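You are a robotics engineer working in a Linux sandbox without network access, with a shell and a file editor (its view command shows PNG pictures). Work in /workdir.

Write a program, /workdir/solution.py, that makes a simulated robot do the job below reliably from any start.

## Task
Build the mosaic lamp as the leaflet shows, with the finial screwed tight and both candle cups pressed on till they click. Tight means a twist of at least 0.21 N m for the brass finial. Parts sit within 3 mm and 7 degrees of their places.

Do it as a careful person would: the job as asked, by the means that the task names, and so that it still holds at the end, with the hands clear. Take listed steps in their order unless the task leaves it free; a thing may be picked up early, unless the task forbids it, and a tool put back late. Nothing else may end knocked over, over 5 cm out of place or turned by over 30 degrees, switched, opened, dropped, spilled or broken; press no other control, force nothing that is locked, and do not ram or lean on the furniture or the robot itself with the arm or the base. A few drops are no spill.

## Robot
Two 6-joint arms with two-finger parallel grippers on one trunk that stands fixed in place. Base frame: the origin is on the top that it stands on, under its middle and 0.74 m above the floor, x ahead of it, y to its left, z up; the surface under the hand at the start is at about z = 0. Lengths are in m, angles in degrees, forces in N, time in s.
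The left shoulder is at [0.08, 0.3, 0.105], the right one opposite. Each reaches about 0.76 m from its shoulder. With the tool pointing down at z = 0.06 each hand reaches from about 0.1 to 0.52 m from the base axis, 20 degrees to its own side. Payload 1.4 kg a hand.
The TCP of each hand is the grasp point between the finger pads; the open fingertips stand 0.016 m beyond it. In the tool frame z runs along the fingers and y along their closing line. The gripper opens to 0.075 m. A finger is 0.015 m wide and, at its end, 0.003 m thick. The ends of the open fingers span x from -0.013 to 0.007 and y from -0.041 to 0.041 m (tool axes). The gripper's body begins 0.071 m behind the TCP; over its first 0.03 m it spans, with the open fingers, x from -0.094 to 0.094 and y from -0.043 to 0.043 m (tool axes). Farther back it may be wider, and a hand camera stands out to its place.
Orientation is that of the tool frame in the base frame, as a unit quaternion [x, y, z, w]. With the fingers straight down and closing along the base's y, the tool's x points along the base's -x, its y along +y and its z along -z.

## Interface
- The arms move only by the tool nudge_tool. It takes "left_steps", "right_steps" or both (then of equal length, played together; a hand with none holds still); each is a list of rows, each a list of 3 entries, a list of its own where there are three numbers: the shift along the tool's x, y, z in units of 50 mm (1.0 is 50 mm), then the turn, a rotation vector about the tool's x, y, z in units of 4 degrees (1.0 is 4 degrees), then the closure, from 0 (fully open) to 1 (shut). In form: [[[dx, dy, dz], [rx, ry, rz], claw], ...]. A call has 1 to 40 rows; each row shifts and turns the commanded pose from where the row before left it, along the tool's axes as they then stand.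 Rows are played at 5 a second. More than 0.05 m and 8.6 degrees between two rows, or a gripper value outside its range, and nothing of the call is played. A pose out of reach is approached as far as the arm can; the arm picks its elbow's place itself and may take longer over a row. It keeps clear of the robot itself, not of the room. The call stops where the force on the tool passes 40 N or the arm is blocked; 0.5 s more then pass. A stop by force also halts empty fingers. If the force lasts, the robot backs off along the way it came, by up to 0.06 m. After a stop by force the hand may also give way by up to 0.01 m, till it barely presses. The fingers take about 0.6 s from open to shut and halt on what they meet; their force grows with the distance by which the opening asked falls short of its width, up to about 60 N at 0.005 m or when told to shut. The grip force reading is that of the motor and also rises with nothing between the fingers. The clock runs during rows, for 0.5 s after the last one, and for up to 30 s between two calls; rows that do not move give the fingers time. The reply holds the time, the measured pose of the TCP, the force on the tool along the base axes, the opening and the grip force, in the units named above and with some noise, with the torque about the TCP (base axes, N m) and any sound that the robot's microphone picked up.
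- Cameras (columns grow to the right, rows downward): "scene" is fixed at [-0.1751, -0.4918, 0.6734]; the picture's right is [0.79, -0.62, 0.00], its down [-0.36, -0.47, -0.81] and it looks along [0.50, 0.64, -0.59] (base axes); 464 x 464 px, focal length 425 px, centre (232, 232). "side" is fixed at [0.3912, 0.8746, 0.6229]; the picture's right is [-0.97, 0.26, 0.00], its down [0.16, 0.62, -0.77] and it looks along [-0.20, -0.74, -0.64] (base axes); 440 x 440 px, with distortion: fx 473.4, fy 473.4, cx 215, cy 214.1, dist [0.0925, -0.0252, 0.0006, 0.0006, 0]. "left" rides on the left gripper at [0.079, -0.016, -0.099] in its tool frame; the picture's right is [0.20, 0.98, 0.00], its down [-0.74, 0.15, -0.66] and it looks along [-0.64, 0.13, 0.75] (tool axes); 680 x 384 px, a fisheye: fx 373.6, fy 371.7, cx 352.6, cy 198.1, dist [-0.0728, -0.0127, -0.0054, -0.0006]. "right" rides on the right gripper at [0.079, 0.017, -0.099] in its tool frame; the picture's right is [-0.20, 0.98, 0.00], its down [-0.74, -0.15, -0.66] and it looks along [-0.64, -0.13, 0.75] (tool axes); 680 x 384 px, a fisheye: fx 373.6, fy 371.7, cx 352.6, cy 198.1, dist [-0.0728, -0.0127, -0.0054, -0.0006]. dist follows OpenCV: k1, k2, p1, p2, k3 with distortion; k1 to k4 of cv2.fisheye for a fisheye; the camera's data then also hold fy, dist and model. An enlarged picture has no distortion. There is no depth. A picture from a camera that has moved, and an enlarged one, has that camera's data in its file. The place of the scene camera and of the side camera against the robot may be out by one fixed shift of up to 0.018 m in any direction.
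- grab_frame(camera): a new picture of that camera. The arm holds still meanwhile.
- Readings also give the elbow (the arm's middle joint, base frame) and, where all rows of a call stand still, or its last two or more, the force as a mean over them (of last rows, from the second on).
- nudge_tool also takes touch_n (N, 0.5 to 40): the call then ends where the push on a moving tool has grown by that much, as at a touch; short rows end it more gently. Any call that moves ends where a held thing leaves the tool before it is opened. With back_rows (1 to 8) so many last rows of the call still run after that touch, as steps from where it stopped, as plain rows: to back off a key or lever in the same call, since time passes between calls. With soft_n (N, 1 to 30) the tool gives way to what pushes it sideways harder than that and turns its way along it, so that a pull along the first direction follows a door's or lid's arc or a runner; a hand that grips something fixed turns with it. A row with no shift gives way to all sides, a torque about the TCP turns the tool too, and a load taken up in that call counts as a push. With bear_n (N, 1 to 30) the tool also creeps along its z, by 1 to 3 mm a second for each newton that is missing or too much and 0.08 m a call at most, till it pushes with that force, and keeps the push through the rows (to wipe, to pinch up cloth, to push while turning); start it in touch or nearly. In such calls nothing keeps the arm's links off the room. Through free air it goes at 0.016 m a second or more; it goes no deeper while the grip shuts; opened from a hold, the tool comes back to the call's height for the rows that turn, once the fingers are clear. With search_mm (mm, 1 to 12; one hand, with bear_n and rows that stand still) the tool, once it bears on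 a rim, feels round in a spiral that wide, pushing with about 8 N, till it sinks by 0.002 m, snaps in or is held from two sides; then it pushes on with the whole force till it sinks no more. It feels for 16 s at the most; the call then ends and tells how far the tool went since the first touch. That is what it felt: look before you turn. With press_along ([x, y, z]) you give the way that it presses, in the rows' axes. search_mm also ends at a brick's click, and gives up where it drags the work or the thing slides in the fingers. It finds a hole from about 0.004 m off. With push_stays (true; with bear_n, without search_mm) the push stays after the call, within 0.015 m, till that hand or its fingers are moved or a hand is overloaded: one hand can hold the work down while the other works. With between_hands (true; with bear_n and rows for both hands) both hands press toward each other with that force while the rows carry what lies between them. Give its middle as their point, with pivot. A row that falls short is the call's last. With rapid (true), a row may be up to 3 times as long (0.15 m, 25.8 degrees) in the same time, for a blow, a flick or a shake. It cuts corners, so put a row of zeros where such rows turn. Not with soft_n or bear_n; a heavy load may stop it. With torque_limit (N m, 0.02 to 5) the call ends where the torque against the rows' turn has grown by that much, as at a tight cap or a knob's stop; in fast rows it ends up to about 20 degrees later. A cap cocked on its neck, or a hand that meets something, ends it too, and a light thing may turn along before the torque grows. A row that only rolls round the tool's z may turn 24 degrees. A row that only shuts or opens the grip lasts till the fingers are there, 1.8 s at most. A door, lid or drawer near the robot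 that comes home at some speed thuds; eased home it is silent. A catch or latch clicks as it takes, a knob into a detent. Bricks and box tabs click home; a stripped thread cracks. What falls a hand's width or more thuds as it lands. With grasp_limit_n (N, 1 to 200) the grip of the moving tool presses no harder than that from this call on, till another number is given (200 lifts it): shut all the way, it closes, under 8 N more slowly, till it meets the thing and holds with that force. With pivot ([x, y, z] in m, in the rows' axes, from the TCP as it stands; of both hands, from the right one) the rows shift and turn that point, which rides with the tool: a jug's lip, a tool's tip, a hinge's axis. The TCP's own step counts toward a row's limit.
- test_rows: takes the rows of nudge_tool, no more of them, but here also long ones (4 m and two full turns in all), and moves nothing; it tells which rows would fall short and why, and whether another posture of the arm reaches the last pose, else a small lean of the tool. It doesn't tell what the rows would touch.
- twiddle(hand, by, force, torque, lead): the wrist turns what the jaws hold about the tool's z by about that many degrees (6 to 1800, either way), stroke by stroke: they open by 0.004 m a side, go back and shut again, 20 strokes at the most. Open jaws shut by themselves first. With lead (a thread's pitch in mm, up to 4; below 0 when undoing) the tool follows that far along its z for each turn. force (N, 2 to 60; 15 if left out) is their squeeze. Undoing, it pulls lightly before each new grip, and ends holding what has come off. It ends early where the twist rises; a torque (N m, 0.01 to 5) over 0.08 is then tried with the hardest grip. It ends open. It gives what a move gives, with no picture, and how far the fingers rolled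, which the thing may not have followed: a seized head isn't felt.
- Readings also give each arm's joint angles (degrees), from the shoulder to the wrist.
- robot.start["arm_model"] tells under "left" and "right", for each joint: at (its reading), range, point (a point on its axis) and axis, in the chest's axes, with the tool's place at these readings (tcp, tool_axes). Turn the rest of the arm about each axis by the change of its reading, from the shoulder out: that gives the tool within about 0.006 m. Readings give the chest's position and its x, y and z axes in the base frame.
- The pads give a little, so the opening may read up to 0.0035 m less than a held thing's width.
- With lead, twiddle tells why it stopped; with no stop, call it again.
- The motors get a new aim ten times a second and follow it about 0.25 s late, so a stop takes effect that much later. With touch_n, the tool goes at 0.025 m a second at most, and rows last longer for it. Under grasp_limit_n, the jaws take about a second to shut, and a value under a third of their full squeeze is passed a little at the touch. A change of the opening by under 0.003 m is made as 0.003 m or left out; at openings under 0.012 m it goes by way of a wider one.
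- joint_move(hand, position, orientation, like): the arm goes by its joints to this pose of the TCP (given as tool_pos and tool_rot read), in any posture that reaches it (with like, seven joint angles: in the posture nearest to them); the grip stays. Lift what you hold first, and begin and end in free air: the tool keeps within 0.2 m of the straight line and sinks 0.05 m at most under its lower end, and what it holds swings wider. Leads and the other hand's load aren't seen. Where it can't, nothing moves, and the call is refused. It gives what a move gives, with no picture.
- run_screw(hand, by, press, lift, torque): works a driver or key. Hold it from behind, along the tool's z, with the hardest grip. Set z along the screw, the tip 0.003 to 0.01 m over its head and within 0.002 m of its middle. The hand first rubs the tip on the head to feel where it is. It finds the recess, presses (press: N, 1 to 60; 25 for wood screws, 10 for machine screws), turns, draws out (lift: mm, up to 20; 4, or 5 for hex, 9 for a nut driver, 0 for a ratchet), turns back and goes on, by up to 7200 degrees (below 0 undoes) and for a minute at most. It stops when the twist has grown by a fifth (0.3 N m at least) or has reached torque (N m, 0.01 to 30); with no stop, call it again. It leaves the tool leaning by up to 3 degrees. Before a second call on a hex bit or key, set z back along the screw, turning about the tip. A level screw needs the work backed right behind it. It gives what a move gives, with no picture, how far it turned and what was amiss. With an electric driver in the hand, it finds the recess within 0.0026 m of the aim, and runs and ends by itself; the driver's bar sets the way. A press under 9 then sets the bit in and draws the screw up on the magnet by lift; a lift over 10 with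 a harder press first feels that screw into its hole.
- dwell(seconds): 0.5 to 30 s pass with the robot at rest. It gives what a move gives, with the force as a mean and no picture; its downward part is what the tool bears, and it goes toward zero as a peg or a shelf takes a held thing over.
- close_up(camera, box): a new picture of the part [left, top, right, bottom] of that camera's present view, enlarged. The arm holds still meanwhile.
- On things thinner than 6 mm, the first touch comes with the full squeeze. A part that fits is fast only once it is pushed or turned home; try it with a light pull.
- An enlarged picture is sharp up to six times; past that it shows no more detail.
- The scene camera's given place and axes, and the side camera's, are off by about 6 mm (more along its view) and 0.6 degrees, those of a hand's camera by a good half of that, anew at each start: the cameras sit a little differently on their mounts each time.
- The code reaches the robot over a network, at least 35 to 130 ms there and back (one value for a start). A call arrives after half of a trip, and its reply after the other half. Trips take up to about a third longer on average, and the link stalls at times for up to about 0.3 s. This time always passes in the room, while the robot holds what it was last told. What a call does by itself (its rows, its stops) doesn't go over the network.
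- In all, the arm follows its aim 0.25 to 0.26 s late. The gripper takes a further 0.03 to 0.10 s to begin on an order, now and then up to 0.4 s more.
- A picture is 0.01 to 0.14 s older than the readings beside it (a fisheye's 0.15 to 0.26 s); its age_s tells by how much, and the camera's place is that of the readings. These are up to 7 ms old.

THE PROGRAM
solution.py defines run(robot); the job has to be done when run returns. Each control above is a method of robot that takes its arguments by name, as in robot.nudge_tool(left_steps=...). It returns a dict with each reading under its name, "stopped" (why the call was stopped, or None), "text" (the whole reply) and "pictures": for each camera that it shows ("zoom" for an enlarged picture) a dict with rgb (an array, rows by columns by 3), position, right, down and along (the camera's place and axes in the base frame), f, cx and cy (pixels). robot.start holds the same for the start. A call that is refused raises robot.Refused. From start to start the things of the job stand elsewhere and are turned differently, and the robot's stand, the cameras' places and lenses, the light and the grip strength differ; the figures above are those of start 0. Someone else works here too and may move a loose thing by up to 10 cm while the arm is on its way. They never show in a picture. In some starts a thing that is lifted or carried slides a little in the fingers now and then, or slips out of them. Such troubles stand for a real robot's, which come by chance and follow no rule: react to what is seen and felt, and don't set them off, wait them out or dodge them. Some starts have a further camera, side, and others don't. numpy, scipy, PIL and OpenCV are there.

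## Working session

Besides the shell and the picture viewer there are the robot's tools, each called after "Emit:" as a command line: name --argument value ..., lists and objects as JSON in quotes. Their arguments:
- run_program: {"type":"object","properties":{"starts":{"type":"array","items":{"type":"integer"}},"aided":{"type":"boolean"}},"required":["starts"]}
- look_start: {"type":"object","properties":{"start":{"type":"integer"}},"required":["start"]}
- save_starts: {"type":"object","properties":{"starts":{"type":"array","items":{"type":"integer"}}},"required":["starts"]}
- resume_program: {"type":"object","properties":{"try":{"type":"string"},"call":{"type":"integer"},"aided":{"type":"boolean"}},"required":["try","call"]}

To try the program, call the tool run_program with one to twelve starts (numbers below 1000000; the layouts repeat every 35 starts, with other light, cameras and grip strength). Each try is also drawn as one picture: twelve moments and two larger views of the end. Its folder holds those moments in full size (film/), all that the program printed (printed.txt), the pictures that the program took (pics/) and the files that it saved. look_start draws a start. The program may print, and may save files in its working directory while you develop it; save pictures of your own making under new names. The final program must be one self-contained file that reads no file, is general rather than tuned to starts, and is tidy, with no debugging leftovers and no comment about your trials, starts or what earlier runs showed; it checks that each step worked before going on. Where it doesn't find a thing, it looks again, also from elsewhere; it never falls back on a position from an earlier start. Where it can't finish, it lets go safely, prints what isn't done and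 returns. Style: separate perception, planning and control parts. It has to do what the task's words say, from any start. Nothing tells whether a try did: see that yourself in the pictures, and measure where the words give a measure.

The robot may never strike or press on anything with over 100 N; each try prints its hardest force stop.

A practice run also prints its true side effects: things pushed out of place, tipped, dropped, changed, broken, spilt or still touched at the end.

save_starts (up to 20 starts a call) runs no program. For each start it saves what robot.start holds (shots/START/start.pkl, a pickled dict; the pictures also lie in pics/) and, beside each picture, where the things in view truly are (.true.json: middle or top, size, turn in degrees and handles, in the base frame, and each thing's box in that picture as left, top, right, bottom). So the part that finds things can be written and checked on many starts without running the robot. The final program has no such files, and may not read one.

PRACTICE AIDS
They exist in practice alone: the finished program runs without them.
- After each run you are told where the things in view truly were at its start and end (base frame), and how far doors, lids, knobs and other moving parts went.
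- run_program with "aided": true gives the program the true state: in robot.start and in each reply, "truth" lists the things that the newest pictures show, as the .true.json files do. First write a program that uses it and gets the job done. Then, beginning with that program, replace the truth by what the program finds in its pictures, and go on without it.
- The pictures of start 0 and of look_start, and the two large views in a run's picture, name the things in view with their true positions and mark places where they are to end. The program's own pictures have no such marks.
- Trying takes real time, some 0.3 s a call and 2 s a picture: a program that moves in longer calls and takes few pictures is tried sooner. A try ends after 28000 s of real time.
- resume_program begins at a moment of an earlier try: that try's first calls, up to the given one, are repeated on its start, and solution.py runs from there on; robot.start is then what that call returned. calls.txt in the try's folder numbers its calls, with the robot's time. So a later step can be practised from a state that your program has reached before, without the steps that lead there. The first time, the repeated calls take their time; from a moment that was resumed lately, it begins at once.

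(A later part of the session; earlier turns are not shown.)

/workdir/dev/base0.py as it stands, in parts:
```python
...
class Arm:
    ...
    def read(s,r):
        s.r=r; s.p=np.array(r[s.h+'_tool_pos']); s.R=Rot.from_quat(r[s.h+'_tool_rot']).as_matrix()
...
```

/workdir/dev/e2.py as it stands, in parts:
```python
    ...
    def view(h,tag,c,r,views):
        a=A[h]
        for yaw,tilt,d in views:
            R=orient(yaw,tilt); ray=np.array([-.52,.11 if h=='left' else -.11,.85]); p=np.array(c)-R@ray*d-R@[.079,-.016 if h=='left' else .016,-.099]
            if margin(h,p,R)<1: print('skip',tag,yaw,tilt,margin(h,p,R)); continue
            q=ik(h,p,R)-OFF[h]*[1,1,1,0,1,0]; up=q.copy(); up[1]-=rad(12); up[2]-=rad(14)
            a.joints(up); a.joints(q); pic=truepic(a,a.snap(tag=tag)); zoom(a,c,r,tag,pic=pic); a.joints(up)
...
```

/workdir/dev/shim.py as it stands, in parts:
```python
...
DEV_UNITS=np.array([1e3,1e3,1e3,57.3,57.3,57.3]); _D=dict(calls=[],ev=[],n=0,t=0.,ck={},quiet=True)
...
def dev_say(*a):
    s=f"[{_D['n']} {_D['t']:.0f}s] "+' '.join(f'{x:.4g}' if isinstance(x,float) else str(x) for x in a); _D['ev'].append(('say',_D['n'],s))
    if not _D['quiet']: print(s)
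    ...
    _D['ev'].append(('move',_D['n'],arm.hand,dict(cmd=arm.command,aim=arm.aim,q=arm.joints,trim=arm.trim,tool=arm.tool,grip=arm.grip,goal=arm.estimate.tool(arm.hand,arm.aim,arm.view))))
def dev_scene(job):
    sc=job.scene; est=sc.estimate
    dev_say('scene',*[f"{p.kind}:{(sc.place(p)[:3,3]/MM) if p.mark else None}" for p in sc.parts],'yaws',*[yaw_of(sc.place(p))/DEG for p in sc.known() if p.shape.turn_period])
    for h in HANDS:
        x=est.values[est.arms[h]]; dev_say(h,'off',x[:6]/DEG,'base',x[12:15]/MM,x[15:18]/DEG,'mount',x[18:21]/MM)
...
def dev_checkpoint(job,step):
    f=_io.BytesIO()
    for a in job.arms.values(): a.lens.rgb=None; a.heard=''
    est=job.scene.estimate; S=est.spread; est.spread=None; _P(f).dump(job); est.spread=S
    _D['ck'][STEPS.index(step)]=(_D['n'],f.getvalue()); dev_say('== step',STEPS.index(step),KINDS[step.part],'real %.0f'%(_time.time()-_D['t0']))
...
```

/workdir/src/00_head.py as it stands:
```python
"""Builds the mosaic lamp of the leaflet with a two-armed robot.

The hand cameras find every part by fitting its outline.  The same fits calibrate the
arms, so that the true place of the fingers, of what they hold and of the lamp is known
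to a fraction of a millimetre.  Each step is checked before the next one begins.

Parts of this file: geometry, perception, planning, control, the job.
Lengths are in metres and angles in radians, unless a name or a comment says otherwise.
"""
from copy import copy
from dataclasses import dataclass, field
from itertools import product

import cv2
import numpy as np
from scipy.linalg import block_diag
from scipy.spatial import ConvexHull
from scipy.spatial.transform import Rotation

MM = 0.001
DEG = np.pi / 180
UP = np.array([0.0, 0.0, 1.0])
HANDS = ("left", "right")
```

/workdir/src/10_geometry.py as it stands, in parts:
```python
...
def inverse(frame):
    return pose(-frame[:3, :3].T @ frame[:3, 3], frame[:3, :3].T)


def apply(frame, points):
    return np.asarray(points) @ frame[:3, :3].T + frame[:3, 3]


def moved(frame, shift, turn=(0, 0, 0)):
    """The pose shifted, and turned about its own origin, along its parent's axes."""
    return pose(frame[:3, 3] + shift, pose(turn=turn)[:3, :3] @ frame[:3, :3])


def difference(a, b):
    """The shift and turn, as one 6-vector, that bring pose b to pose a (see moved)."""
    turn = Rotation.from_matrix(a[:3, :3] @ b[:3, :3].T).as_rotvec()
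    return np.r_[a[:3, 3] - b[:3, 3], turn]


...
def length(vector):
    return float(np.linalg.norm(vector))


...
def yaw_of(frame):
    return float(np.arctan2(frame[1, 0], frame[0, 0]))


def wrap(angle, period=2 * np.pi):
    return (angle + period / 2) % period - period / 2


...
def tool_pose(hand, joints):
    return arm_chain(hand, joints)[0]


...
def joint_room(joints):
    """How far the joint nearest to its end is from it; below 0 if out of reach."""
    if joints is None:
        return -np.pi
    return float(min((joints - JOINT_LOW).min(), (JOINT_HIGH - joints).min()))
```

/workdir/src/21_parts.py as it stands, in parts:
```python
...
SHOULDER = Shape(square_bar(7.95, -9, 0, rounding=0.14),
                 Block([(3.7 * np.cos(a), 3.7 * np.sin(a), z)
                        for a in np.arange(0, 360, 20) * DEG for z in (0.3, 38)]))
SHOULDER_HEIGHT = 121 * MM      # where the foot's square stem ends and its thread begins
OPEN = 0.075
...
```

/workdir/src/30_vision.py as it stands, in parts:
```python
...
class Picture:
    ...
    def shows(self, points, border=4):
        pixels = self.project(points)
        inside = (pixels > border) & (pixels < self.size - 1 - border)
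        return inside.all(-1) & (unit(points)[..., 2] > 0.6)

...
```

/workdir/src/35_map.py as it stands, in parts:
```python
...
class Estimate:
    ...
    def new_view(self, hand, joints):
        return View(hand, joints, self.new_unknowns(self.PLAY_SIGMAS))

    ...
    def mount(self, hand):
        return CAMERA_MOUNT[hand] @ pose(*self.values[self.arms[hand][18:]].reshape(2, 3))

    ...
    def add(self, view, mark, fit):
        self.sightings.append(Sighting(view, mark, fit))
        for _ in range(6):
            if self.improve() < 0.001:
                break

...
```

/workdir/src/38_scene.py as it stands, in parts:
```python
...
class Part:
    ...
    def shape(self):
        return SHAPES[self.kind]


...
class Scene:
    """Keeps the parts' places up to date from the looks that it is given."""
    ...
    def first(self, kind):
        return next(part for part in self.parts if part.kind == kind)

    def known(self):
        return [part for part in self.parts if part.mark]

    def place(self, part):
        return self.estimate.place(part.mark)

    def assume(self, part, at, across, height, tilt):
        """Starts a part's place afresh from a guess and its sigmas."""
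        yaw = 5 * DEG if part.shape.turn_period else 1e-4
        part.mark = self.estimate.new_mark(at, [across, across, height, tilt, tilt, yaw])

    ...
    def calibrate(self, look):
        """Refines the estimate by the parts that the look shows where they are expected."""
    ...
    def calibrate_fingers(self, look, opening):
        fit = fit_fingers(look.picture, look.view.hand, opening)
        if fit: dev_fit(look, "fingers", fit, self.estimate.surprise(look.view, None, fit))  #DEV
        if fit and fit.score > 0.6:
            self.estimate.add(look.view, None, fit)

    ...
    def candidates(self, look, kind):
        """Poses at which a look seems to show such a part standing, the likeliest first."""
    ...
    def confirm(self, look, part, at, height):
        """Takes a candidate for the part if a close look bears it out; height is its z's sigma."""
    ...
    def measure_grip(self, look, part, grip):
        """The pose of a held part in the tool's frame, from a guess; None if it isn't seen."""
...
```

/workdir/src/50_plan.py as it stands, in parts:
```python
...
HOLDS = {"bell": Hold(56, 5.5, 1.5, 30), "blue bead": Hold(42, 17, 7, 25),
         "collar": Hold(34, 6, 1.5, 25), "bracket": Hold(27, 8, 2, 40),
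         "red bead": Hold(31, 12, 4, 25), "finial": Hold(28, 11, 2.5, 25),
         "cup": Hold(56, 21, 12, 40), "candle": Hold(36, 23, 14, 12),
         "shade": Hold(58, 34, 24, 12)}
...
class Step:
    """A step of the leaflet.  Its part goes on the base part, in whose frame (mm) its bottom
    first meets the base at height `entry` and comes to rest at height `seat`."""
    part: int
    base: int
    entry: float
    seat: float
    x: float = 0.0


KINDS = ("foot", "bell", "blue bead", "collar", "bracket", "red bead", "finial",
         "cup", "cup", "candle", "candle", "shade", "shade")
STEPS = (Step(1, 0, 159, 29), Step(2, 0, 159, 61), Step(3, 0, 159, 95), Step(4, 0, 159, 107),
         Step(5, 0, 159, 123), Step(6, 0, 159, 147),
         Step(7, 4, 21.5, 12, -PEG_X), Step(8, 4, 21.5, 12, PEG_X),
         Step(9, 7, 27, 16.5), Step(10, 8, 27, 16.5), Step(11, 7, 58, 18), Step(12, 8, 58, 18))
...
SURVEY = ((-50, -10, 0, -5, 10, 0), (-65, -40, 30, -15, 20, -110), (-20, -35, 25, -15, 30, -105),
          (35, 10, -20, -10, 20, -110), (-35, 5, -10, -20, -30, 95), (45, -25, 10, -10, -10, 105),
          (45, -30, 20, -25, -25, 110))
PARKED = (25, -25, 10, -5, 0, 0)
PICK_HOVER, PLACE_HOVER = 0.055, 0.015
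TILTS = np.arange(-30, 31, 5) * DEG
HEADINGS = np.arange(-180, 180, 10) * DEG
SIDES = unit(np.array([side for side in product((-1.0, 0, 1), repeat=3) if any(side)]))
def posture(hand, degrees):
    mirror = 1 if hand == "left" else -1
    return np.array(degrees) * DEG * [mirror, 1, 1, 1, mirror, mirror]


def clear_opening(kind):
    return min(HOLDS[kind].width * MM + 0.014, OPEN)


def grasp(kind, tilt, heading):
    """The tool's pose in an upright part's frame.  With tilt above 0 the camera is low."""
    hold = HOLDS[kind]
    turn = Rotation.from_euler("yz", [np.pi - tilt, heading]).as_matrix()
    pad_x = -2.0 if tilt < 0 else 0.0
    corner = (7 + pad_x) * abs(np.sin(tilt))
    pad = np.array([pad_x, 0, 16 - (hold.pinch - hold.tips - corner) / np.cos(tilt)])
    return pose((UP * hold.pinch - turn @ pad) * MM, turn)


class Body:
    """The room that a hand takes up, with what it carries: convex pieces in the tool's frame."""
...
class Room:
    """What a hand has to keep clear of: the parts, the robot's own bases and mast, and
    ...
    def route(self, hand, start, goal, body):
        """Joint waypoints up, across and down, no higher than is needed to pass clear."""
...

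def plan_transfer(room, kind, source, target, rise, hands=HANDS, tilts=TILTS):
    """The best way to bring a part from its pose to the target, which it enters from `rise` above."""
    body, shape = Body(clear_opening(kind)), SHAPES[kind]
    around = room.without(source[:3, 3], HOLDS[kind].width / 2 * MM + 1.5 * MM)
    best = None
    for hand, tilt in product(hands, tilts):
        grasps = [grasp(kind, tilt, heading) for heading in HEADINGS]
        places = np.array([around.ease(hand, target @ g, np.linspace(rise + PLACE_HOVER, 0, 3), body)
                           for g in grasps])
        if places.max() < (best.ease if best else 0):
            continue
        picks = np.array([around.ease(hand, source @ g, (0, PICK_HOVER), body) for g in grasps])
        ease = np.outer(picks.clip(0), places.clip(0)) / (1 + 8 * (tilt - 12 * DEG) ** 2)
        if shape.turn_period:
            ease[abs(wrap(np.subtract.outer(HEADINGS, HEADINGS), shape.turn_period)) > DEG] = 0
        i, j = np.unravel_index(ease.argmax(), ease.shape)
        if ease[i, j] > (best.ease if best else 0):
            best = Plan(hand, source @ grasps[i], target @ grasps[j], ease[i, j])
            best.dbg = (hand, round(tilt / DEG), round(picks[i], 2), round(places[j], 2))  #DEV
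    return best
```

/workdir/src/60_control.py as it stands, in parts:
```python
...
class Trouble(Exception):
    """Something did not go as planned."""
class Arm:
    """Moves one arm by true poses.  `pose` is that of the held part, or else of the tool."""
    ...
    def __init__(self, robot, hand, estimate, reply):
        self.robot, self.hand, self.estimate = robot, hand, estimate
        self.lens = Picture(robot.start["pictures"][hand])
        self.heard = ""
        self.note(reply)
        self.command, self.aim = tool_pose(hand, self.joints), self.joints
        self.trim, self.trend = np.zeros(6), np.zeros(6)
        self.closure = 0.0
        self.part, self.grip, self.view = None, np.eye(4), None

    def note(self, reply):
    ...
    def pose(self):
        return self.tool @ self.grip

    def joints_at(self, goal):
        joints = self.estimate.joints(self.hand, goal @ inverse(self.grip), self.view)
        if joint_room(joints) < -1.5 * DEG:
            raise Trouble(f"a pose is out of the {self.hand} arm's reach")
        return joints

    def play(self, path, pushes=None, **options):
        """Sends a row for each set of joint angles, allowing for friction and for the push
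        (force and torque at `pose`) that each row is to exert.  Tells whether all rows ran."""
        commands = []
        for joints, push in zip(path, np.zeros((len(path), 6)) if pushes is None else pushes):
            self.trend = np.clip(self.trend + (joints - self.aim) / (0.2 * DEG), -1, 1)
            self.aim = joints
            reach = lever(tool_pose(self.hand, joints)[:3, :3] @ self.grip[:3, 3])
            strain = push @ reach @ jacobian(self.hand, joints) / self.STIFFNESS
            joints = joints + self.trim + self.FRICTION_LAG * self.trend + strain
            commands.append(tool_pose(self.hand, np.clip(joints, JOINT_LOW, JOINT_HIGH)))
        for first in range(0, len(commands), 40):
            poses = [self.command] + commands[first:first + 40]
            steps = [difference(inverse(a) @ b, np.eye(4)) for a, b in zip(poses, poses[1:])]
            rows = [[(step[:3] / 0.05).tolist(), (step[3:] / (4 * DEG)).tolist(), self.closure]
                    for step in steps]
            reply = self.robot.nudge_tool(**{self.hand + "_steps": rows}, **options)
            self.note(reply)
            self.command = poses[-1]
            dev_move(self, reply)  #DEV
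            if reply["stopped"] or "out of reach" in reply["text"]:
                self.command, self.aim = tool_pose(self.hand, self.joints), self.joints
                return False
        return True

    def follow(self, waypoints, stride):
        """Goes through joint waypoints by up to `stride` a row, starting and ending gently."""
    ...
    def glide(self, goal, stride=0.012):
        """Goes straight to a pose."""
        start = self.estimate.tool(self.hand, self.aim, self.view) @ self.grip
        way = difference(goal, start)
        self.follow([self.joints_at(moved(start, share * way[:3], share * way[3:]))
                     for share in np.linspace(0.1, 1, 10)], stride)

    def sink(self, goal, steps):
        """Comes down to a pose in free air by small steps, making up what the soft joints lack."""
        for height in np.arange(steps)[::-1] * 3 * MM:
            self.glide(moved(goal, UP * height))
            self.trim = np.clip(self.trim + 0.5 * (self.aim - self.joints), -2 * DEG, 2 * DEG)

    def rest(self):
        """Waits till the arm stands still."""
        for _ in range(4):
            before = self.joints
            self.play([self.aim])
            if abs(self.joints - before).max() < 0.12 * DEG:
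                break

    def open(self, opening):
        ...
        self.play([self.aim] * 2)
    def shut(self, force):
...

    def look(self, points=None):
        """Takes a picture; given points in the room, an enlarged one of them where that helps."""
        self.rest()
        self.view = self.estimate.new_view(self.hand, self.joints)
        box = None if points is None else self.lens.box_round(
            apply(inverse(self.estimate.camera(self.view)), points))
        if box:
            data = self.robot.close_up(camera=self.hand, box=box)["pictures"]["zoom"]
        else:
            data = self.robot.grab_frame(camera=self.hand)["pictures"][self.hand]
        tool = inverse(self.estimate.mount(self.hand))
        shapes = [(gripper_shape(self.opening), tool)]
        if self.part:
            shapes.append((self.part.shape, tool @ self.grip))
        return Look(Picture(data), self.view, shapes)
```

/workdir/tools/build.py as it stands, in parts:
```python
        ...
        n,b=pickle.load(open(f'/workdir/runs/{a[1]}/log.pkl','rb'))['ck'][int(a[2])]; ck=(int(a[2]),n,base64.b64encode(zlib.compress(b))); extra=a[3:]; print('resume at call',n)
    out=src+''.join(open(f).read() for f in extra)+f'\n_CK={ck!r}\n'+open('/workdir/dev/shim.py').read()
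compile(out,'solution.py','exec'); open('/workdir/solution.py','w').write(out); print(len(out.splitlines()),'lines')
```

```bash
cd /workdir && python3 - <<'E'
p='src/50_plan.py'; s=open(p).read()
s=s.rstrip('\n')+'''


def plan_views(room, point, hands=HANDS):
    """Hands and tool poses that look at a point from different sides, the easiest first."""
    body, views = Body(OPEN), []
    for hand, tilt, heading in product(hands, (15 * DEG, 30 * DEG), HEADINGS[::2]):
        tool = pose(point, leaning(tilt, heading)) @ pose((-0.01, 0, -0.085))
        views.append((room.ease(hand, tool, (0, -0.015), body), heading, hand, tool))
    taken = []
    for ease, heading, hand, tool in sorted(views, key=lambda view: -view[0]):
        if ease > 0.1 and all(abs(wrap(heading - other)) > 30 * DEG for other in taken):
            taken.append(heading)
            yield hand, tool


def turning_range(room, hand, target, grip, rise, opening):
    """The least and the greatest yaw to which a hand can turn a part that it holds at target."""
    def limit(way):
        for yaw in way * np.arange(0, 240, 5) * DEG:
            tool = moved(target, 0, UP * (yaw + way * 5 * DEG)) @ inverse(grip)
            if room.ease(hand, tool, (0, rise), body) < 0.1:
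                break
        return yaw

    body = Body(opening)
    return limit(-1), limit(1)


'''
s=s.replace('''def grasp(kind, tilt, heading):
    """The tool's pose in an upright part's frame.  With tilt above 0 the camera is low."""
    hold = HOLDS[kind]
    turn = Rotation.from_euler("yz", [np.pi - tilt, heading]).as_matrix()
''','''def leaning(tilt, heading):
    """The axes of a tool that points down.  With tilt above 0 its camera is low."""
    return Rotation.from_euler("yz", [np.pi - tilt, heading]).as_matrix()


def grasp(kind, tilt, heading):
    """The tool's pose in an upright part's frame."""
    hold, turn = HOLDS[kind], leaning(tilt, heading)
''')
s=s.replace('''        if shape.turn_period:
            ease[abs''','''        if kind == "finial":
            ease *= min((places > 0.1).sum() / 18, 1)
        if shape.turn_period:
            ease[abs''')
s=s.replace('''def plan_transfer(room, kind, source, target, rise, hands=HANDS, tilts=TILTS):''','''def plan_transfer(room, kind, source, target, rise):''')
s=s.replace("for hand, tilt in product(hands, tilts):\n        grasps","for hand, tilt in product(HANDS, PRESSING_TILTS if kind in (\"finial\", \"cup\") else TILTS):\n        grasps")
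s=s.replace("HEADINGS = np","PRESSING_TILTS = np.array([11, 14, 17]) * DEG     # these put the wrist right above the part\nHEADINGS = np")
open(p,'w').write(s)

p='src/60_control.py'; s=open(p).read()
s=s.replace('''        self.part, self.grip, self.view = None, np.eye(4), None
''','''        self.part, self.grip = None, np.eye(4)
        self.view, self.has_moved = None, True
''')
s=s.replace('''        commands = []
        for joints, push''','''        commands, self.has_moved = [], True
        for joints, push''')
s=s.replace('''                self.command, self.aim = tool_pose(self.hand, self.joints), self.joints
                return False''','''                self.command, self.aim = tool_pose(self.hand, self.joints), self.joints
                if "left the tool" in reply["text"]:
                    self.part, self.grip = None, np.eye(4)
                    raise Trouble("the part slipped out of the fingers")
                return False''')
s=s.replace('''        self.rest()
        self.view = self.estimate.new_view(self.hand, self.joints)
''','''        if self.has_moved:
            self.rest()
            self.view, self.has_moved = self.estimate.new_view(self.hand, self.joints), False
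''')
open(p,'w').write(s)
E
cat > src/80_job.py <<'E'
# ======================================================================================
# The job
# ======================================================================================

class Job:
    def __init__(self, robot):
        self.scene = Scene(KINDS)
        reply = robot.dwell(seconds=1.0)
        self.arms = {hand: Arm(robot, hand, self.scene.estimate, reply) for hand in HANDS}
        self.arm = self.arms["left"]      # the arm at work; the other one keeps out of its way

    # ---- getting about ----

    def go(self, hand, joints):
        """Brings an arm to a posture over whatever is in the way, the other arm parked."""
        self.arm = self.arms[hand]
        for other in self.arms.values():
            if other is not self.arm:
                self.park(other)
        self.travel(self.arm, joints)

    def travel(self, arm, joints):
        load = apply(arm.grip, arm.part.shape.hull) if arm.part else None
        arm.view, arm.trim = None, arm.trim / 2
        arm.follow(Room(self.scene).route(arm.hand, arm.aim, joints, Body(arm.opening, load)),
                   0.025 if arm.part else 0.04)

    def park(self, arm):
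        if abs(arm.aim - posture(arm.hand, PARKED)).max() > 3 * DEG:
            self.travel(arm, posture(arm.hand, PARKED))

    def hover(self, hand, tool, height=0.0):
        joints = self.scene.estimate.joints(hand, moved(tool, UP * height))
        if joint_room(joints) < -DEG:
            raise Trouble(f"a pose is out of the {hand} arm's reach")
        self.go(hand, joints)

    # ---- finding the parts ----

    def scan(self, parts, height):
        """Looks for parts from where the arm is, checking each find in a close-up."""
        scene, look = self.scene, self.arm.look()
        scene.calibrate(look)
        failed = set()
        for part in parts:
            if part.mark or part.kind in failed:
                continue
            if not any(scene.confirm(self.arm.look(apply(at, part.shape.hull)), part, at, height)
                       for at in scene.candidates(look, part.kind)[:2]):
                failed.add(part.kind)
        return look

    def survey(self):
        """Looks the table over with both hands, finding the parts and calibrating the arms."""
        scene, looks = self.scene, []
        for hand in HANDS:
            for number, degrees in enumerate(SURVEY):
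                self.go(hand, posture(hand, degrees))
                if number < 3:
                    scene.calibrate_fingers(self.arm.look(), self.arm.opening)
                looks.append(self.scan(scene.parts, 0.5 * MM))
        for look in looks:
            scene.calibrate(look)
        scene.work_area = [scene.place(part)[:3, 3] for part in scene.known()]
        dev_scene(self)  #DEV

    def search(self, part):
        """Looks for a part from where the arm is, and then from all over."""
        part.mark = None
        self.scan([part], 3 * MM)
        for hand, degrees in product(sorted(HANDS, key=self.arm.hand.__ne__), SURVEY):
            if part.mark:
                dev_say("found", self.scene.place(part)[:3, 3] / MM)  #DEV
                return
            self.go(hand, posture(hand, degrees))
            self.scan([part], 3 * MM)
        if not part.mark:
            raise Trouble(f"the {part.kind} is nowhere to be seen")

    def look_at(self, points):
        """Gives close-ups of points: from where the arm is if it sees them, then from elsewhere."""
        if self.arm.sees(points):
            yield self.arm.look(points)
        for hand, tool in islice(plan_views(Room(self.scene), points.mean(0)), 3):
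            self.hover(hand, tool)
            yield self.arm.look(points)

    def measure_stem(self):
        shoulder = self.scene.place(self.scene.first("foot")) @ pose(UP * SHOULDER_HEIGHT)
        if not any(map(self.scene.measure_stem, self.look_at(apply(shoulder, SHOULDER.solids[0].hull)))):
            raise Trouble("the square stem is not to be made out")

    # ---- taking a part ----

    def target(self, step):
        """The upright pose in which a step's part is to rest."""
        base = self.scene.place(self.scene.parts[step.base])
        return pose(apply(base, np.array([step.x, 0, step.entry]) * MM) - UP * step.rise,
                    UP * (self.scene.stem_yaw + 90 * DEG))

    def plan(self, step):
        part = self.scene.parts[step.part]
        plan = plan_transfer(Room(self.scene), part.kind, self.scene.place(part),
                             self.target(step), step.rise)
        if plan is None:
            raise Trouble(f"no hand can bring the {part.kind} to its place")
        dev_say("plan", part.kind, *plan.dbg)  #DEV
        return plan

    def pick(self, step):
        scene, part = self.scene, self.scene.parts[step.part]
        if not part.mark:
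            self.search(part)
        plan, expected = self.plan(step), scene.place(part)
        self.hover(plan.hand, plan.pick, PICK_HOVER)
        arm = self.arm
        if not scene.follow(arm.look(apply(expected, part.shape.hull)), part, 4 * MM):
            part.mark = None
            raise Trouble(f"the {part.kind} is not where it was")
        shift, turn = difference(scene.place(part), expected).reshape(2, 3)
        tool = plan.pick = moved(plan.pick, shift, UP * turn[2])
        arm.open(clear_opening(part.kind))
        arm.sink(moved(tool, UP * 4 * MM), 2)
        arm.glide(tool, 3 * MM)
        grip = inverse(arm.tool) @ scene.place(part)
        arm.shut(HOLDS[part.kind].force)
        part.mark = None
        if abs(arm.opening - HOLDS[part.kind].width * MM + 2 * MM) > 5 * MM:
            raise Trouble(f"the fingers did not close on the {part.kind}")
        grip[1, 3] = 0
        arm.part, arm.grip = part, grip
        dev_say("shut", arm.opening, difference(arm.tool, tool) * DEV_UNITS)  #DEV
        arm.glide(moved(arm.pose, UP * PICK_HOVER))
        return plan

    # ---- putting it in its place ----

    def line_up(self, step):
        """Looks at the held part and its base; gives the pose in which it is to rest."""
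        scene, arm, part = self.scene, self.arm, self.arm.part
        look = arm.look(np.vstack([apply(arm.pose, part.shape.solids[0].hull),
                                   apply(self.target(step), part.shape.solids[0].hull)]))
        grip = scene.measure_grip(look, part, arm.grip)
        if grip is None:
            raise Trouble(f"the {part.kind} does not sit in the fingers as it should")
        dev_say("grip", difference(grip, arm.grip) * DEV_UNITS, "opening", arm.opening)  #DEV
        arm.grip = grip
        scene.follow(look, scene.parts[step.base], MM)
        target = self.target(step)
        return pose(target[:3, 3], UP * (yaw_of(arm.pose) + wrap(
            yaw_of(target) - yaw_of(arm.pose), part.shape.turn_period or 1e-9)))

    def let_go(self, step, target):
        """Opens the fingers, draws back and checks that the part rests in its place."""
        scene, arm, part = self.scene, self.arm, self.scene.parts[step.part]
        rise = target[2, 3] + step.rise + PLACE_HOVER - arm.pose[2, 3]
        arm.open(clear_opening(part.kind))
        scene.assume(part, target, 1.5 * MM, 2 * MM, DEG)
        arm.glide(moved(arm.tool, UP * rise))
        arm.open(OPEN)
        look = arm.look(apply(target, part.shape.hull))
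        seen = scene.follow(look, part, 2 * MM)
        scene.calibrate(look)
        dev_say("placed", seen, difference(scene.place(part), target) * DEV_UNITS, dev_truth(part.kind, target))  #DEV

    def build(self, step):
        kind = KINDS[step.part]
        if kind == "bracket":
            self.measure_stem()
        plan = self.pick(step)
        self.hover(plan.hand, plan.place, step.rise + PLACE_HOVER)
        arm, target = self.arm, self.line_up(step)
        above = moved(target, UP * (step.rise + 3 * MM))
        arm.sink(above, 4)
        dev_say("above", difference(arm.pose, above) * DEV_UNITS)  #DEV
        if kind == "finial":
            screw_on(arm, target, step.rise, turning_range(
                Room(self.scene), arm.hand, target, arm.grip, step.rise, clear_opening(kind)))
        elif kind == "cup":
            press_on(arm, target)
        elif not slide_on(arm, target):
            raise Trouble(f"the {kind} does not go down")
        self.let_go(step, target)

    def carry_out(self, step):
        for _ in range(4):
            try:
                return self.build(step)
            except Trouble as trouble:
                dev_say("TROUBLE", trouble, dev_truth(KINDS[step.part], self.arm.tool))  #DEV
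                if self.arm.part:
                    raise
                self.arm.open(OPEN)
        raise Trouble("too many")


def run(robot):
    job = Job(robot)
    job.survey()
    for step in STEPS:
        dev_checkpoint(job, step)  #DEV
        job.carry_out(step)
    job.park(job.arm)
E
cat > src/65_skills.py <<'E'
# ======================================================================================
# Control: joining a held part to the lamp
# ======================================================================================

def height_over(arm, target):
    return arm.pose[2, 3] - target[2, 3]


def feel_round(arm, middle, radius):
    """Spirals out and back, with a little twist if the part is not round."""
    swing = 5 * DEG if arm.part.shape.turn_period else 0
    arm.play([arm.joints_at(moved(
        middle, radius * np.sin(np.pi * s) ** 0.5 * np.array([np.cos(19 * s), np.sin(19 * s), 0]),
        UP * swing * np.sin(2 * np.pi * s))) for s in np.linspace(0, 1, 25)[1:]])


def slide_on(arm, target):
    """Slides the held part down to its seat, feeling round where it catches."""
    stroke, catches = 9 * MM, 0
    while height_over(arm, target) > 1.2 * MM:
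        aim = max(height_over(arm, target) - stroke, -2.5 * MM)
        arm.glide(moved(target, UP * aim), stroke / 3)
        dev_say("lower", aim / MM, difference(arm.pose, target) * DEV_UNITS, arm.force)  #DEV
        stroke = 14 * MM
        while (before := height_over(arm, target)) > max(aim + 3.5 * MM, 1.2 * MM):
            catches += 1
            if catches > 3:
                return before < 4 * MM  #DEV
                return False
            feel_round(arm, moved(target, UP * (before - 4 * MM)), catches * 1.5 * MM)
            dev_say("felt", difference(arm.pose, target) * DEV_UNITS, arm.force)  #DEV
            stroke = 9 * MM
            if height_over(arm, target) < before - 2 * MM:
                break
    return True


def press_on(arm, target):
    arm.glide(moved(target, UP * 3 * MM), 2 * MM)
    dev_say("touch", difference(arm.pose, target) * DEV_UNITS, arm.force, dev_truth("cup", target))
    arm.heard = ""
    for force in range(3, 31, 3):
        goal = moved(target, UP * (height_over(arm, target)))
        arm.play([arm.joints_at(goal)] * 3, [(0, 0, -f, 0, 0, 0) for f in (force - 2, force - 1, force)])
        dev_say("press", force, difference(arm.pose, target) * DEV_UNITS, arm.force, dev_truth("cup", target), dev_truth("bracket", target), dev_truth("foot", target))
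        if "click" in arm.heard:
            break
    goal = moved(target, UP * (height_over(arm, target)))
    arm.play([arm.joints_at(goal)] * 4, [(0, 0, -f, 0, 0, 0) for f in np.linspace(force, 0, 5)[1:]])


def screw_on(arm, target, rise, turning):
    lo, hi = turning
    dev_say("range", lo / DEG, hi / DEG)
    def at(a,h): return moved(target,UP*h,UP*a)
    def turn(a,b,h0,h1,step=7,push=0,**k):
        n=max(1,int(np.ceil(abs(b-a)/step/DEG))); return arm.play([arm.joints_at(at(x,h)) for x,h in zip(np.linspace(a,b,n+1)[1:],np.linspace(h0,h1,n+1)[1:])],np.tile([0,0,-push,0,0,0],(n,1)),**k)
    def st(s,a): dev_say(s,difference(arm.pose,at(a,0))*DEV_UNITS,arm.force,arm.moment*100,arm.opening,dev_truth("finial",target),dev_truth("bracket",target),dev_truth("foot",target))
    turn(0,hi,rise+3*MM,rise+3*MM)
    arm.sink(at(hi,rise+2*MM),1)
    for h in (9,6,3):
        arm.glide(at(hi,h*MM)); st(f'down {h}',hi)
        if height_over(arm,target)>h*MM+3*MM: break
    h=height_over(arm,target)
    for n in range(26):
        ok=turn(hi,lo,h,h-0.5*MM,push=2,torque_limit=0.12); st(f'turned {ok}',lo)
        if not ok: break
        h=height_over(arm,target)
        arm.closure=1-0.038/OPEN; arm.play([arm.aim]*2)
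        turn(lo,hi,h,h,8)
        arm.look(np.vstack([apply(at(0,h),arm.part.shape.hull),apply(at(0,-0.03),arm.part.shape.hull)]))
        h=dev_truth("finial",target)[2]*MM-0.148
        arm.play([arm.joints_at(at(hi,h))]); arm.shut(8)
    a=wrap(yaw_of(arm.pose)-yaw_of(target)-(lo+hi)/2)+(lo+hi)/2; h=height_over(arm,target)
    arm.closure=1-0.038/OPEN; arm.play([arm.aim]*2); b=(lo+hi)/2+40*DEG; turn(a,b,h,h); arm.shut(40); st('regrip',b)
    for n in range(25):
        turn(b,b-3*DEG,h,h,1,push=2); b-=3*DEG; st('tighten',b)
        if abs(arm.moment[2])>0.33: break
    b=wrap(yaw_of(arm.pose)-yaw_of(target)); arm.play([arm.joints_at(at(b,h))]*2)


E
python3 - <<'E'
p='/workdir/src/50_plan.py'; s=open(p).read()
s=s.replace('''    x: float = 0.0

''','''    x: float = 0.0

    @property
    def rise(self):
        return (self.entry - self.seat) * MM

''',1)
open(p,'w').write(s)
p='/workdir/src/00_head.py'; s=open(p).read()
s=s.replace("from itertools import product","from itertools import islice, product"); open(p,'w').write(s)
p='/workdir/src/60_control.py'; s=open(p).read()
s=s.replace('''    def look(self, points=None):''','''    def sees(self, points):
        """Whether the points are near the camera and in its view."""
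        seen = apply(inverse(self.tool @ self.estimate.mount(self.hand)), points)
        return self.lens.shows(seen).mean() > 0.7 and length(seen.mean(0)) < 0.3

    def look(self, points=None):''')
s=s.replace('''        if box:
            data = self.robot.close_up(camera=self.hand, box=box)["pictures"]["zoom"]
        else:
            data = self.robot.grab_frame(camera=self.hand)["pictures"][self.hand]
''','''        if box:
            data = self.robot.close_up(camera=self.hand, box=box)["pictures"]["zoom"]
        else:
            data = self.frame = self.frame or self.robot.grab_frame(camera=self.hand)["pictures"][self.hand]
''')
s=s.replace('''            self.rest()
            self.view, self.has_moved''','''            self.rest()
            self.frame = None
            self.view, self.has_moved''')
open(p,'w').write(s)
p='/workdir/dev/shim.py'; s=open(p).read()
s=s.replace("def dev_scene(job):",'''def dev_truth(kind,near):
    key={'blue bead':'blue eye','candle':'votive','shade':'mosaic shade'}.get(kind,kind)
    T=[t for t in (_D['calls'][-1][3].get('truth') or []) if key in t['name']]
    if not T: return ''
    t=min(T,key=lambda t:length(np.array(t['centre'])-near[:3,3])); return [round(t['centre'][0]*1e3),round(t['centre'][1]*1e3),round(t['foot_top_z'][0]*1e3),round(t['yaw']),t['tilt']]
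def dev_scene(job):''')
s=s.replace("a.lens.rgb=None; a.heard=''","a.lens.rgb=None; a.heard=''; a.frame=None")
open(p,'w').write(s)
E
cat > dev/x_go.py <<'E'

def dev_resume(job,k):
    for step in STEPS[k:]:
        dev_checkpoint(job, step)
        job.carry_out(step)
    job.park(job.arm)
E
python3 tools/build.py dev
```

```text
1678 lines
```

Emit:
run_program --starts '[7,3,10]' --aided true

```text
start 7: the program ran to its end; ended at 864 s after 528 calls; force stops 0; side effects: none; picture: runs/010_start7/film.png
truly, at the start (base frame, m): brass bell middle [0.385, 0.52, 0.02], turned -90.0 degrees; blue eye bead middle [0.235, 0.44, 0.021], turned -90.0 degrees; brass collar middle [0.385, 0.36, 0.01], turned -90.0 degrees; two-armed bracket middle [0.31, 0.445, 0.016], turned -90.0 degrees; red bead middle [0.235, 0.525, 0.016], turned -90.0 degrees; votive candle middle [0.303, -0.038, 0.02], turned -90.0 degrees; mosaic shade middle [0.385, -0.039, 0.039], turned -90.0 degrees; votive candle middle [0.289, -0.09, 0.02], turned -177.0 degrees; mosaic shade middle [0.384, -0.149, 0.039], turned -90.0 degrees; brass finial middle [0.235, 0.36, 0.024], turned 90.0 degrees; candle cup middle [0.223, -0.038, 0.018], turned 90.0 degrees; candle cup middle [0.222, -0.148, 0.018], turned 90.0 degrees; orange napkin middle [0.369, -0.317, 0.018], its own corners [[0.377, -0.298, 0.001], [0.471, -0.343, 0.001], [0.281, -0.307, 0.04], [0.233, -0.303, 0.001]], 22% lying open; lamp foot middle [0.335, 0.18, 0.08], turned -90.0 degrees; green stem tray middle [0.31, 0.445, 0.007], turned -90.0 degrees; lamp leaflet middle [0.551, 0.152, 0.133], turned -91.0 degrees
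truly, at the end (base frame, m): brass bell middle [0.333, 0.18, 0.046], turned -151.0 degrees; blue eye bead middle [0.333, 0.18, 0.079], turned -163.0 degrees; brass collar middle [0.333, 0.18, 0.102], turned -114.0 degrees; two-armed bracket middle [0.333, 0.18, 0.12], turned 84.0 degrees; red bead middle [0.333, 0.18, 0.136], turned 164.0 degrees; votive candle middle [0.412, 0.098, 0.018], turned -79.0 degrees; mosaic shade middle [0.341, 0.26, 0.175], turned -71.0 degrees; votive candle middle [0.34, 0.26, 0.154], turned -99.0 degrees; mosaic shade middle [0.314, 0.082, 0.028], turned -153.0 degrees; brass finial middle [0.333, 0.18, 0.167], turned 45.0 degrees; candle cup middle [0.391, 0.051, 0.018], turned 111.0 degrees; candle cup middle [0.342, 0.259, 0.133], turned 128.0 degrees; green stem tray middle [0.31, 0.445, 0.007], turned -90.0 degrees; orange napkin middle [0.369, -0.317, 0.018], its own corners [[0.377, -0.298, 0.001], [0.471, -0.343, 0.001], [0.281, -0.307, 0.04], [0.233, -0.303, 0.001]], 22% lying open; lamp foot middle [0.333, 0.18, 0.08], turned -92.0 degrees; green shade tray middle [0.305, -0.094, 0.007], turned -90.0 degrees
[527 860s] placed False [0. 0. 0. 0. 0. 0.] [314, 82, -8, -153, 90] | real 1266 s

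start 3: the program ran to its end; ended at 649 s after 353 calls; force stops 0; side effects: none; picture: runs/010_start3/film.png
truly, at the start (base frame, m): brass bell middle [0.335, 0.27, 0.02], turned -90.0 degrees; blue eye bead middle [0.185, 0.19, 0.021], turned -90.0 degrees; brass collar middle [0.335, 0.11, 0.01], turned -90.0 degrees; two-armed bracket middle [0.26, 0.195, 0.016], turned -90.0 degrees; red bead middle [0.185, 0.275, 0.016], turned -90.0 degrees; votive candle middle [0.272, -0.281, 0.02], turned 46.0 degrees; mosaic shade middle [0.34, -0.28, 0.039], turned -90.0 degrees; votive candle middle [0.239, -0.393, 0.02], turned -175.0 degrees; mosaic shade middle [0.34, -0.39, 0.039], turned -90.0 degrees; brass finial middle [0.185, 0.11, 0.024], turned 90.0 degrees; candle cup middle [0.178, -0.28, 0.018], turned 90.0 degrees; candle cup middle [0.178, -0.39, 0.018], turned 90.0 degrees; yellow t-shirt middle [0.335, 0.434, 0.035], its own corners (two of the hem, then the upper outer ends) [[0.356, 0.344, 0.014], [0.369, 0.429, 0.002], [0.407, 0.504, 0.001], [0.245, 0.395, 0.004]], the middle of its top edge [0.294, 0.52, 0.004], 22% lying open; green shade tray middle [0.26, -0.335, 0.007], turned -90.0 degrees; green stem tray middle [0.26, 0.195, 0.007], turned -90.0 degrees; lamp leaflet middle [0.526, -0.119, 0.133], turned -91.0 degrees
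truly, at the end (base frame, m): brass bell middle [0.284, -0.07, 0.046], turned -170.0 degrees; blue eye bead middle [0.285, -0.069, 0.079], turned 109.0 degrees; brass collar middle [0.285, -0.07, 0.102], turned -70.0 degrees; two-armed bracket middle [0.285, -0.07, 0.12], turned -91.0 degrees; red bead middle [0.284, -0.07, 0.136], turned 48.0 degrees; votive candle middle [0.272, -0.281, 0.02], turned 46.0 degrees; mosaic shade middle [0.34, -0.28, 0.039], turned -90.0 degrees; votive candle middle [0.239, -0.393, 0.02], turned -175.0 degrees; mosaic shade middle [0.34, -0.39, 0.039], turned -90.0 degrees; brass finial middle [0.285, -0.07, 0.167], turned 92.0 degrees; candle cup middle [0.178, -0.28, 0.018], turned 90.0 degrees; candle cup middle [0.178, -0.39, 0.018], turned 90.0 degrees; lamp foot middle [0.285, -0.07, 0.08], turned -90.0 degrees; yellow t-shirt middle [0.335, 0.434, 0.035], its own corners (two of the hem, then the upper outer ends) [[0.356, 0.344, 0.014], [0.369, 0.429, 0.002], [0.407, 0.504, 0.001], [0.245, 0.395, 0.004]], the middle of its top edge [0.294, 0.52, 0.004], 22% lying open; lamp leaflet middle [0.526, -0.119, 0.133], turned -91.0 degrees; green stem tray middle [0.26, 0.195, 0.007], turned -90.0 degrees
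eback (most recent call last):
  File "solution.py", line 1676, in run
    else: _run(R)
          ~~~~^^^
  File "solution.py", line 1612, in run
    job.carry_out(step)
    ~~~~~~~~~~~~~^^^^^^
  File "solution.py", line 1604, in carry_out
    raise Trouble("too many")
<run_path>.Trouble: too many
 | real 997 s

start 10: the program ran to its end; ended at 696 s after 381 calls; force stops 0; side effects: none; picture: runs/010_start10/film.png
truly, at the start (base frame, m): brass bell middle [0.335, 0.27, 0.02], turned -90.0 degrees; blue eye bead middle [0.185, 0.19, 0.021], turned -90.0 degrees; brass collar middle [0.335, 0.11, 0.01], turned -90.0 degrees; two-armed bracket middle [0.26, 0.195, 0.016], turned -90.0 degrees; red bead middle [0.185, 0.275, 0.016], turned -90.0 degrees; votive candle middle [0.258, -0.28, 0.02], turned -90.0 degrees; mosaic shade middle [0.34, -0.28, 0.039], turned -90.0 degrees; votive candle middle [0.272, -0.37, 0.02], turned 94.0 degrees; mosaic shade middle [0.34, -0.39, 0.039], turned -90.0 degrees; brass finial middle [0.185, 0.11, 0.024], turned 90.0 degrees; candle cup middle [0.178, -0.28, 0.018], turned 90.0 degrees; candle cup middle [0.178, -0.39, 0.018], turned 90.0 degrees; yellow t-shirt middle [0.335, 0.434, 0.035], its own corners (two of the hem, then the upper outer ends) [[0.356, 0.344, 0.014], [0.369, 0.429, 0.002], [0.407, 0.504, 0.001], [0.245, 0.395, 0.004]], the middle of its top edge [0.294, 0.52, 0.004], 22% lying open; green shade tray middle [0.26, -0.335, 0.007], turned -90.0 degrees; green stem tray middle [0.26, 0.195, 0.007], turned -90.0 degrees; lamp leaflet middle [0.513, -0.072, 0.133], turned -87.0 degrees
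truly, at the end (base frame, m): brass bell middle [0.284, -0.07, 0.046], turned -170.0 degrees; blue eye bead middle [0.285, -0.07, 0.079], turned -130.0 degrees; brass collar middle [0.286, -0.07, 0.102], turned -89.0 degrees; two-armed bracket middle [0.285, -0.07, 0.12], turned -91.0 degrees; red bead middle [0.285, -0.071, 0.136], turned 147.0 degrees; votive candle middle [0.258, -0.28, 0.02], turned -90.0 degrees; mosaic shade middle [0.34, -0.28, 0.039], turned -90.0 degrees; votive candle middle [0.272, -0.37, 0.02], turned 94.0 degrees; mosaic shade middle [0.34, -0.39, 0.039], turned -90.0 degrees; brass finial middle [0.285, -0.07, 0.167], turned 107.0 degrees; candle cup middle [0.178, -0.28, 0.018], turned 90.0 degrees; candle cup middle [0.178, -0.39, 0.018], turned 90.0 degrees; yellow t-shirt middle [0.335, 0.434, 0.035], its own corners (two of the hem, then the upper outer ends) [[0.356, 0.344, 0.014], [0.369, 0.429, 0.002], [0.407, 0.504, 0.001], [0.245, 0.395, 0.004]], the middle of its top edge [0.294, 0.52, 0.004], 22% lying open; green shade tray middle [0.26, -0.335, 0.007], turned -90.0 degrees; green stem tray middle [0.26, 0.195, 0.007], turned -90.0 degrees; orange napkin middle [0.319, -0.567, 0.018], its own corners [[0.327, -0.548, 0.001], [0.421, -0.593, 0.001], [0.231, -0.557, 0.04], [0.183, -0.553, 0.001]], 22% lying open
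eback (most recent call last):
  File "solution.py", line 1676, in run
    else: _run(R)
          ~~~~^^^
  File "solution.py", line 1612, in run
    job.carry_out(step)
    ~~~~~~~~~~~~~^^^^^^
  File "solution.py", line 1604, in carry_out
    raise Trouble("too many")
<run_path>.Trouble: too many
 | real 1066 s
```

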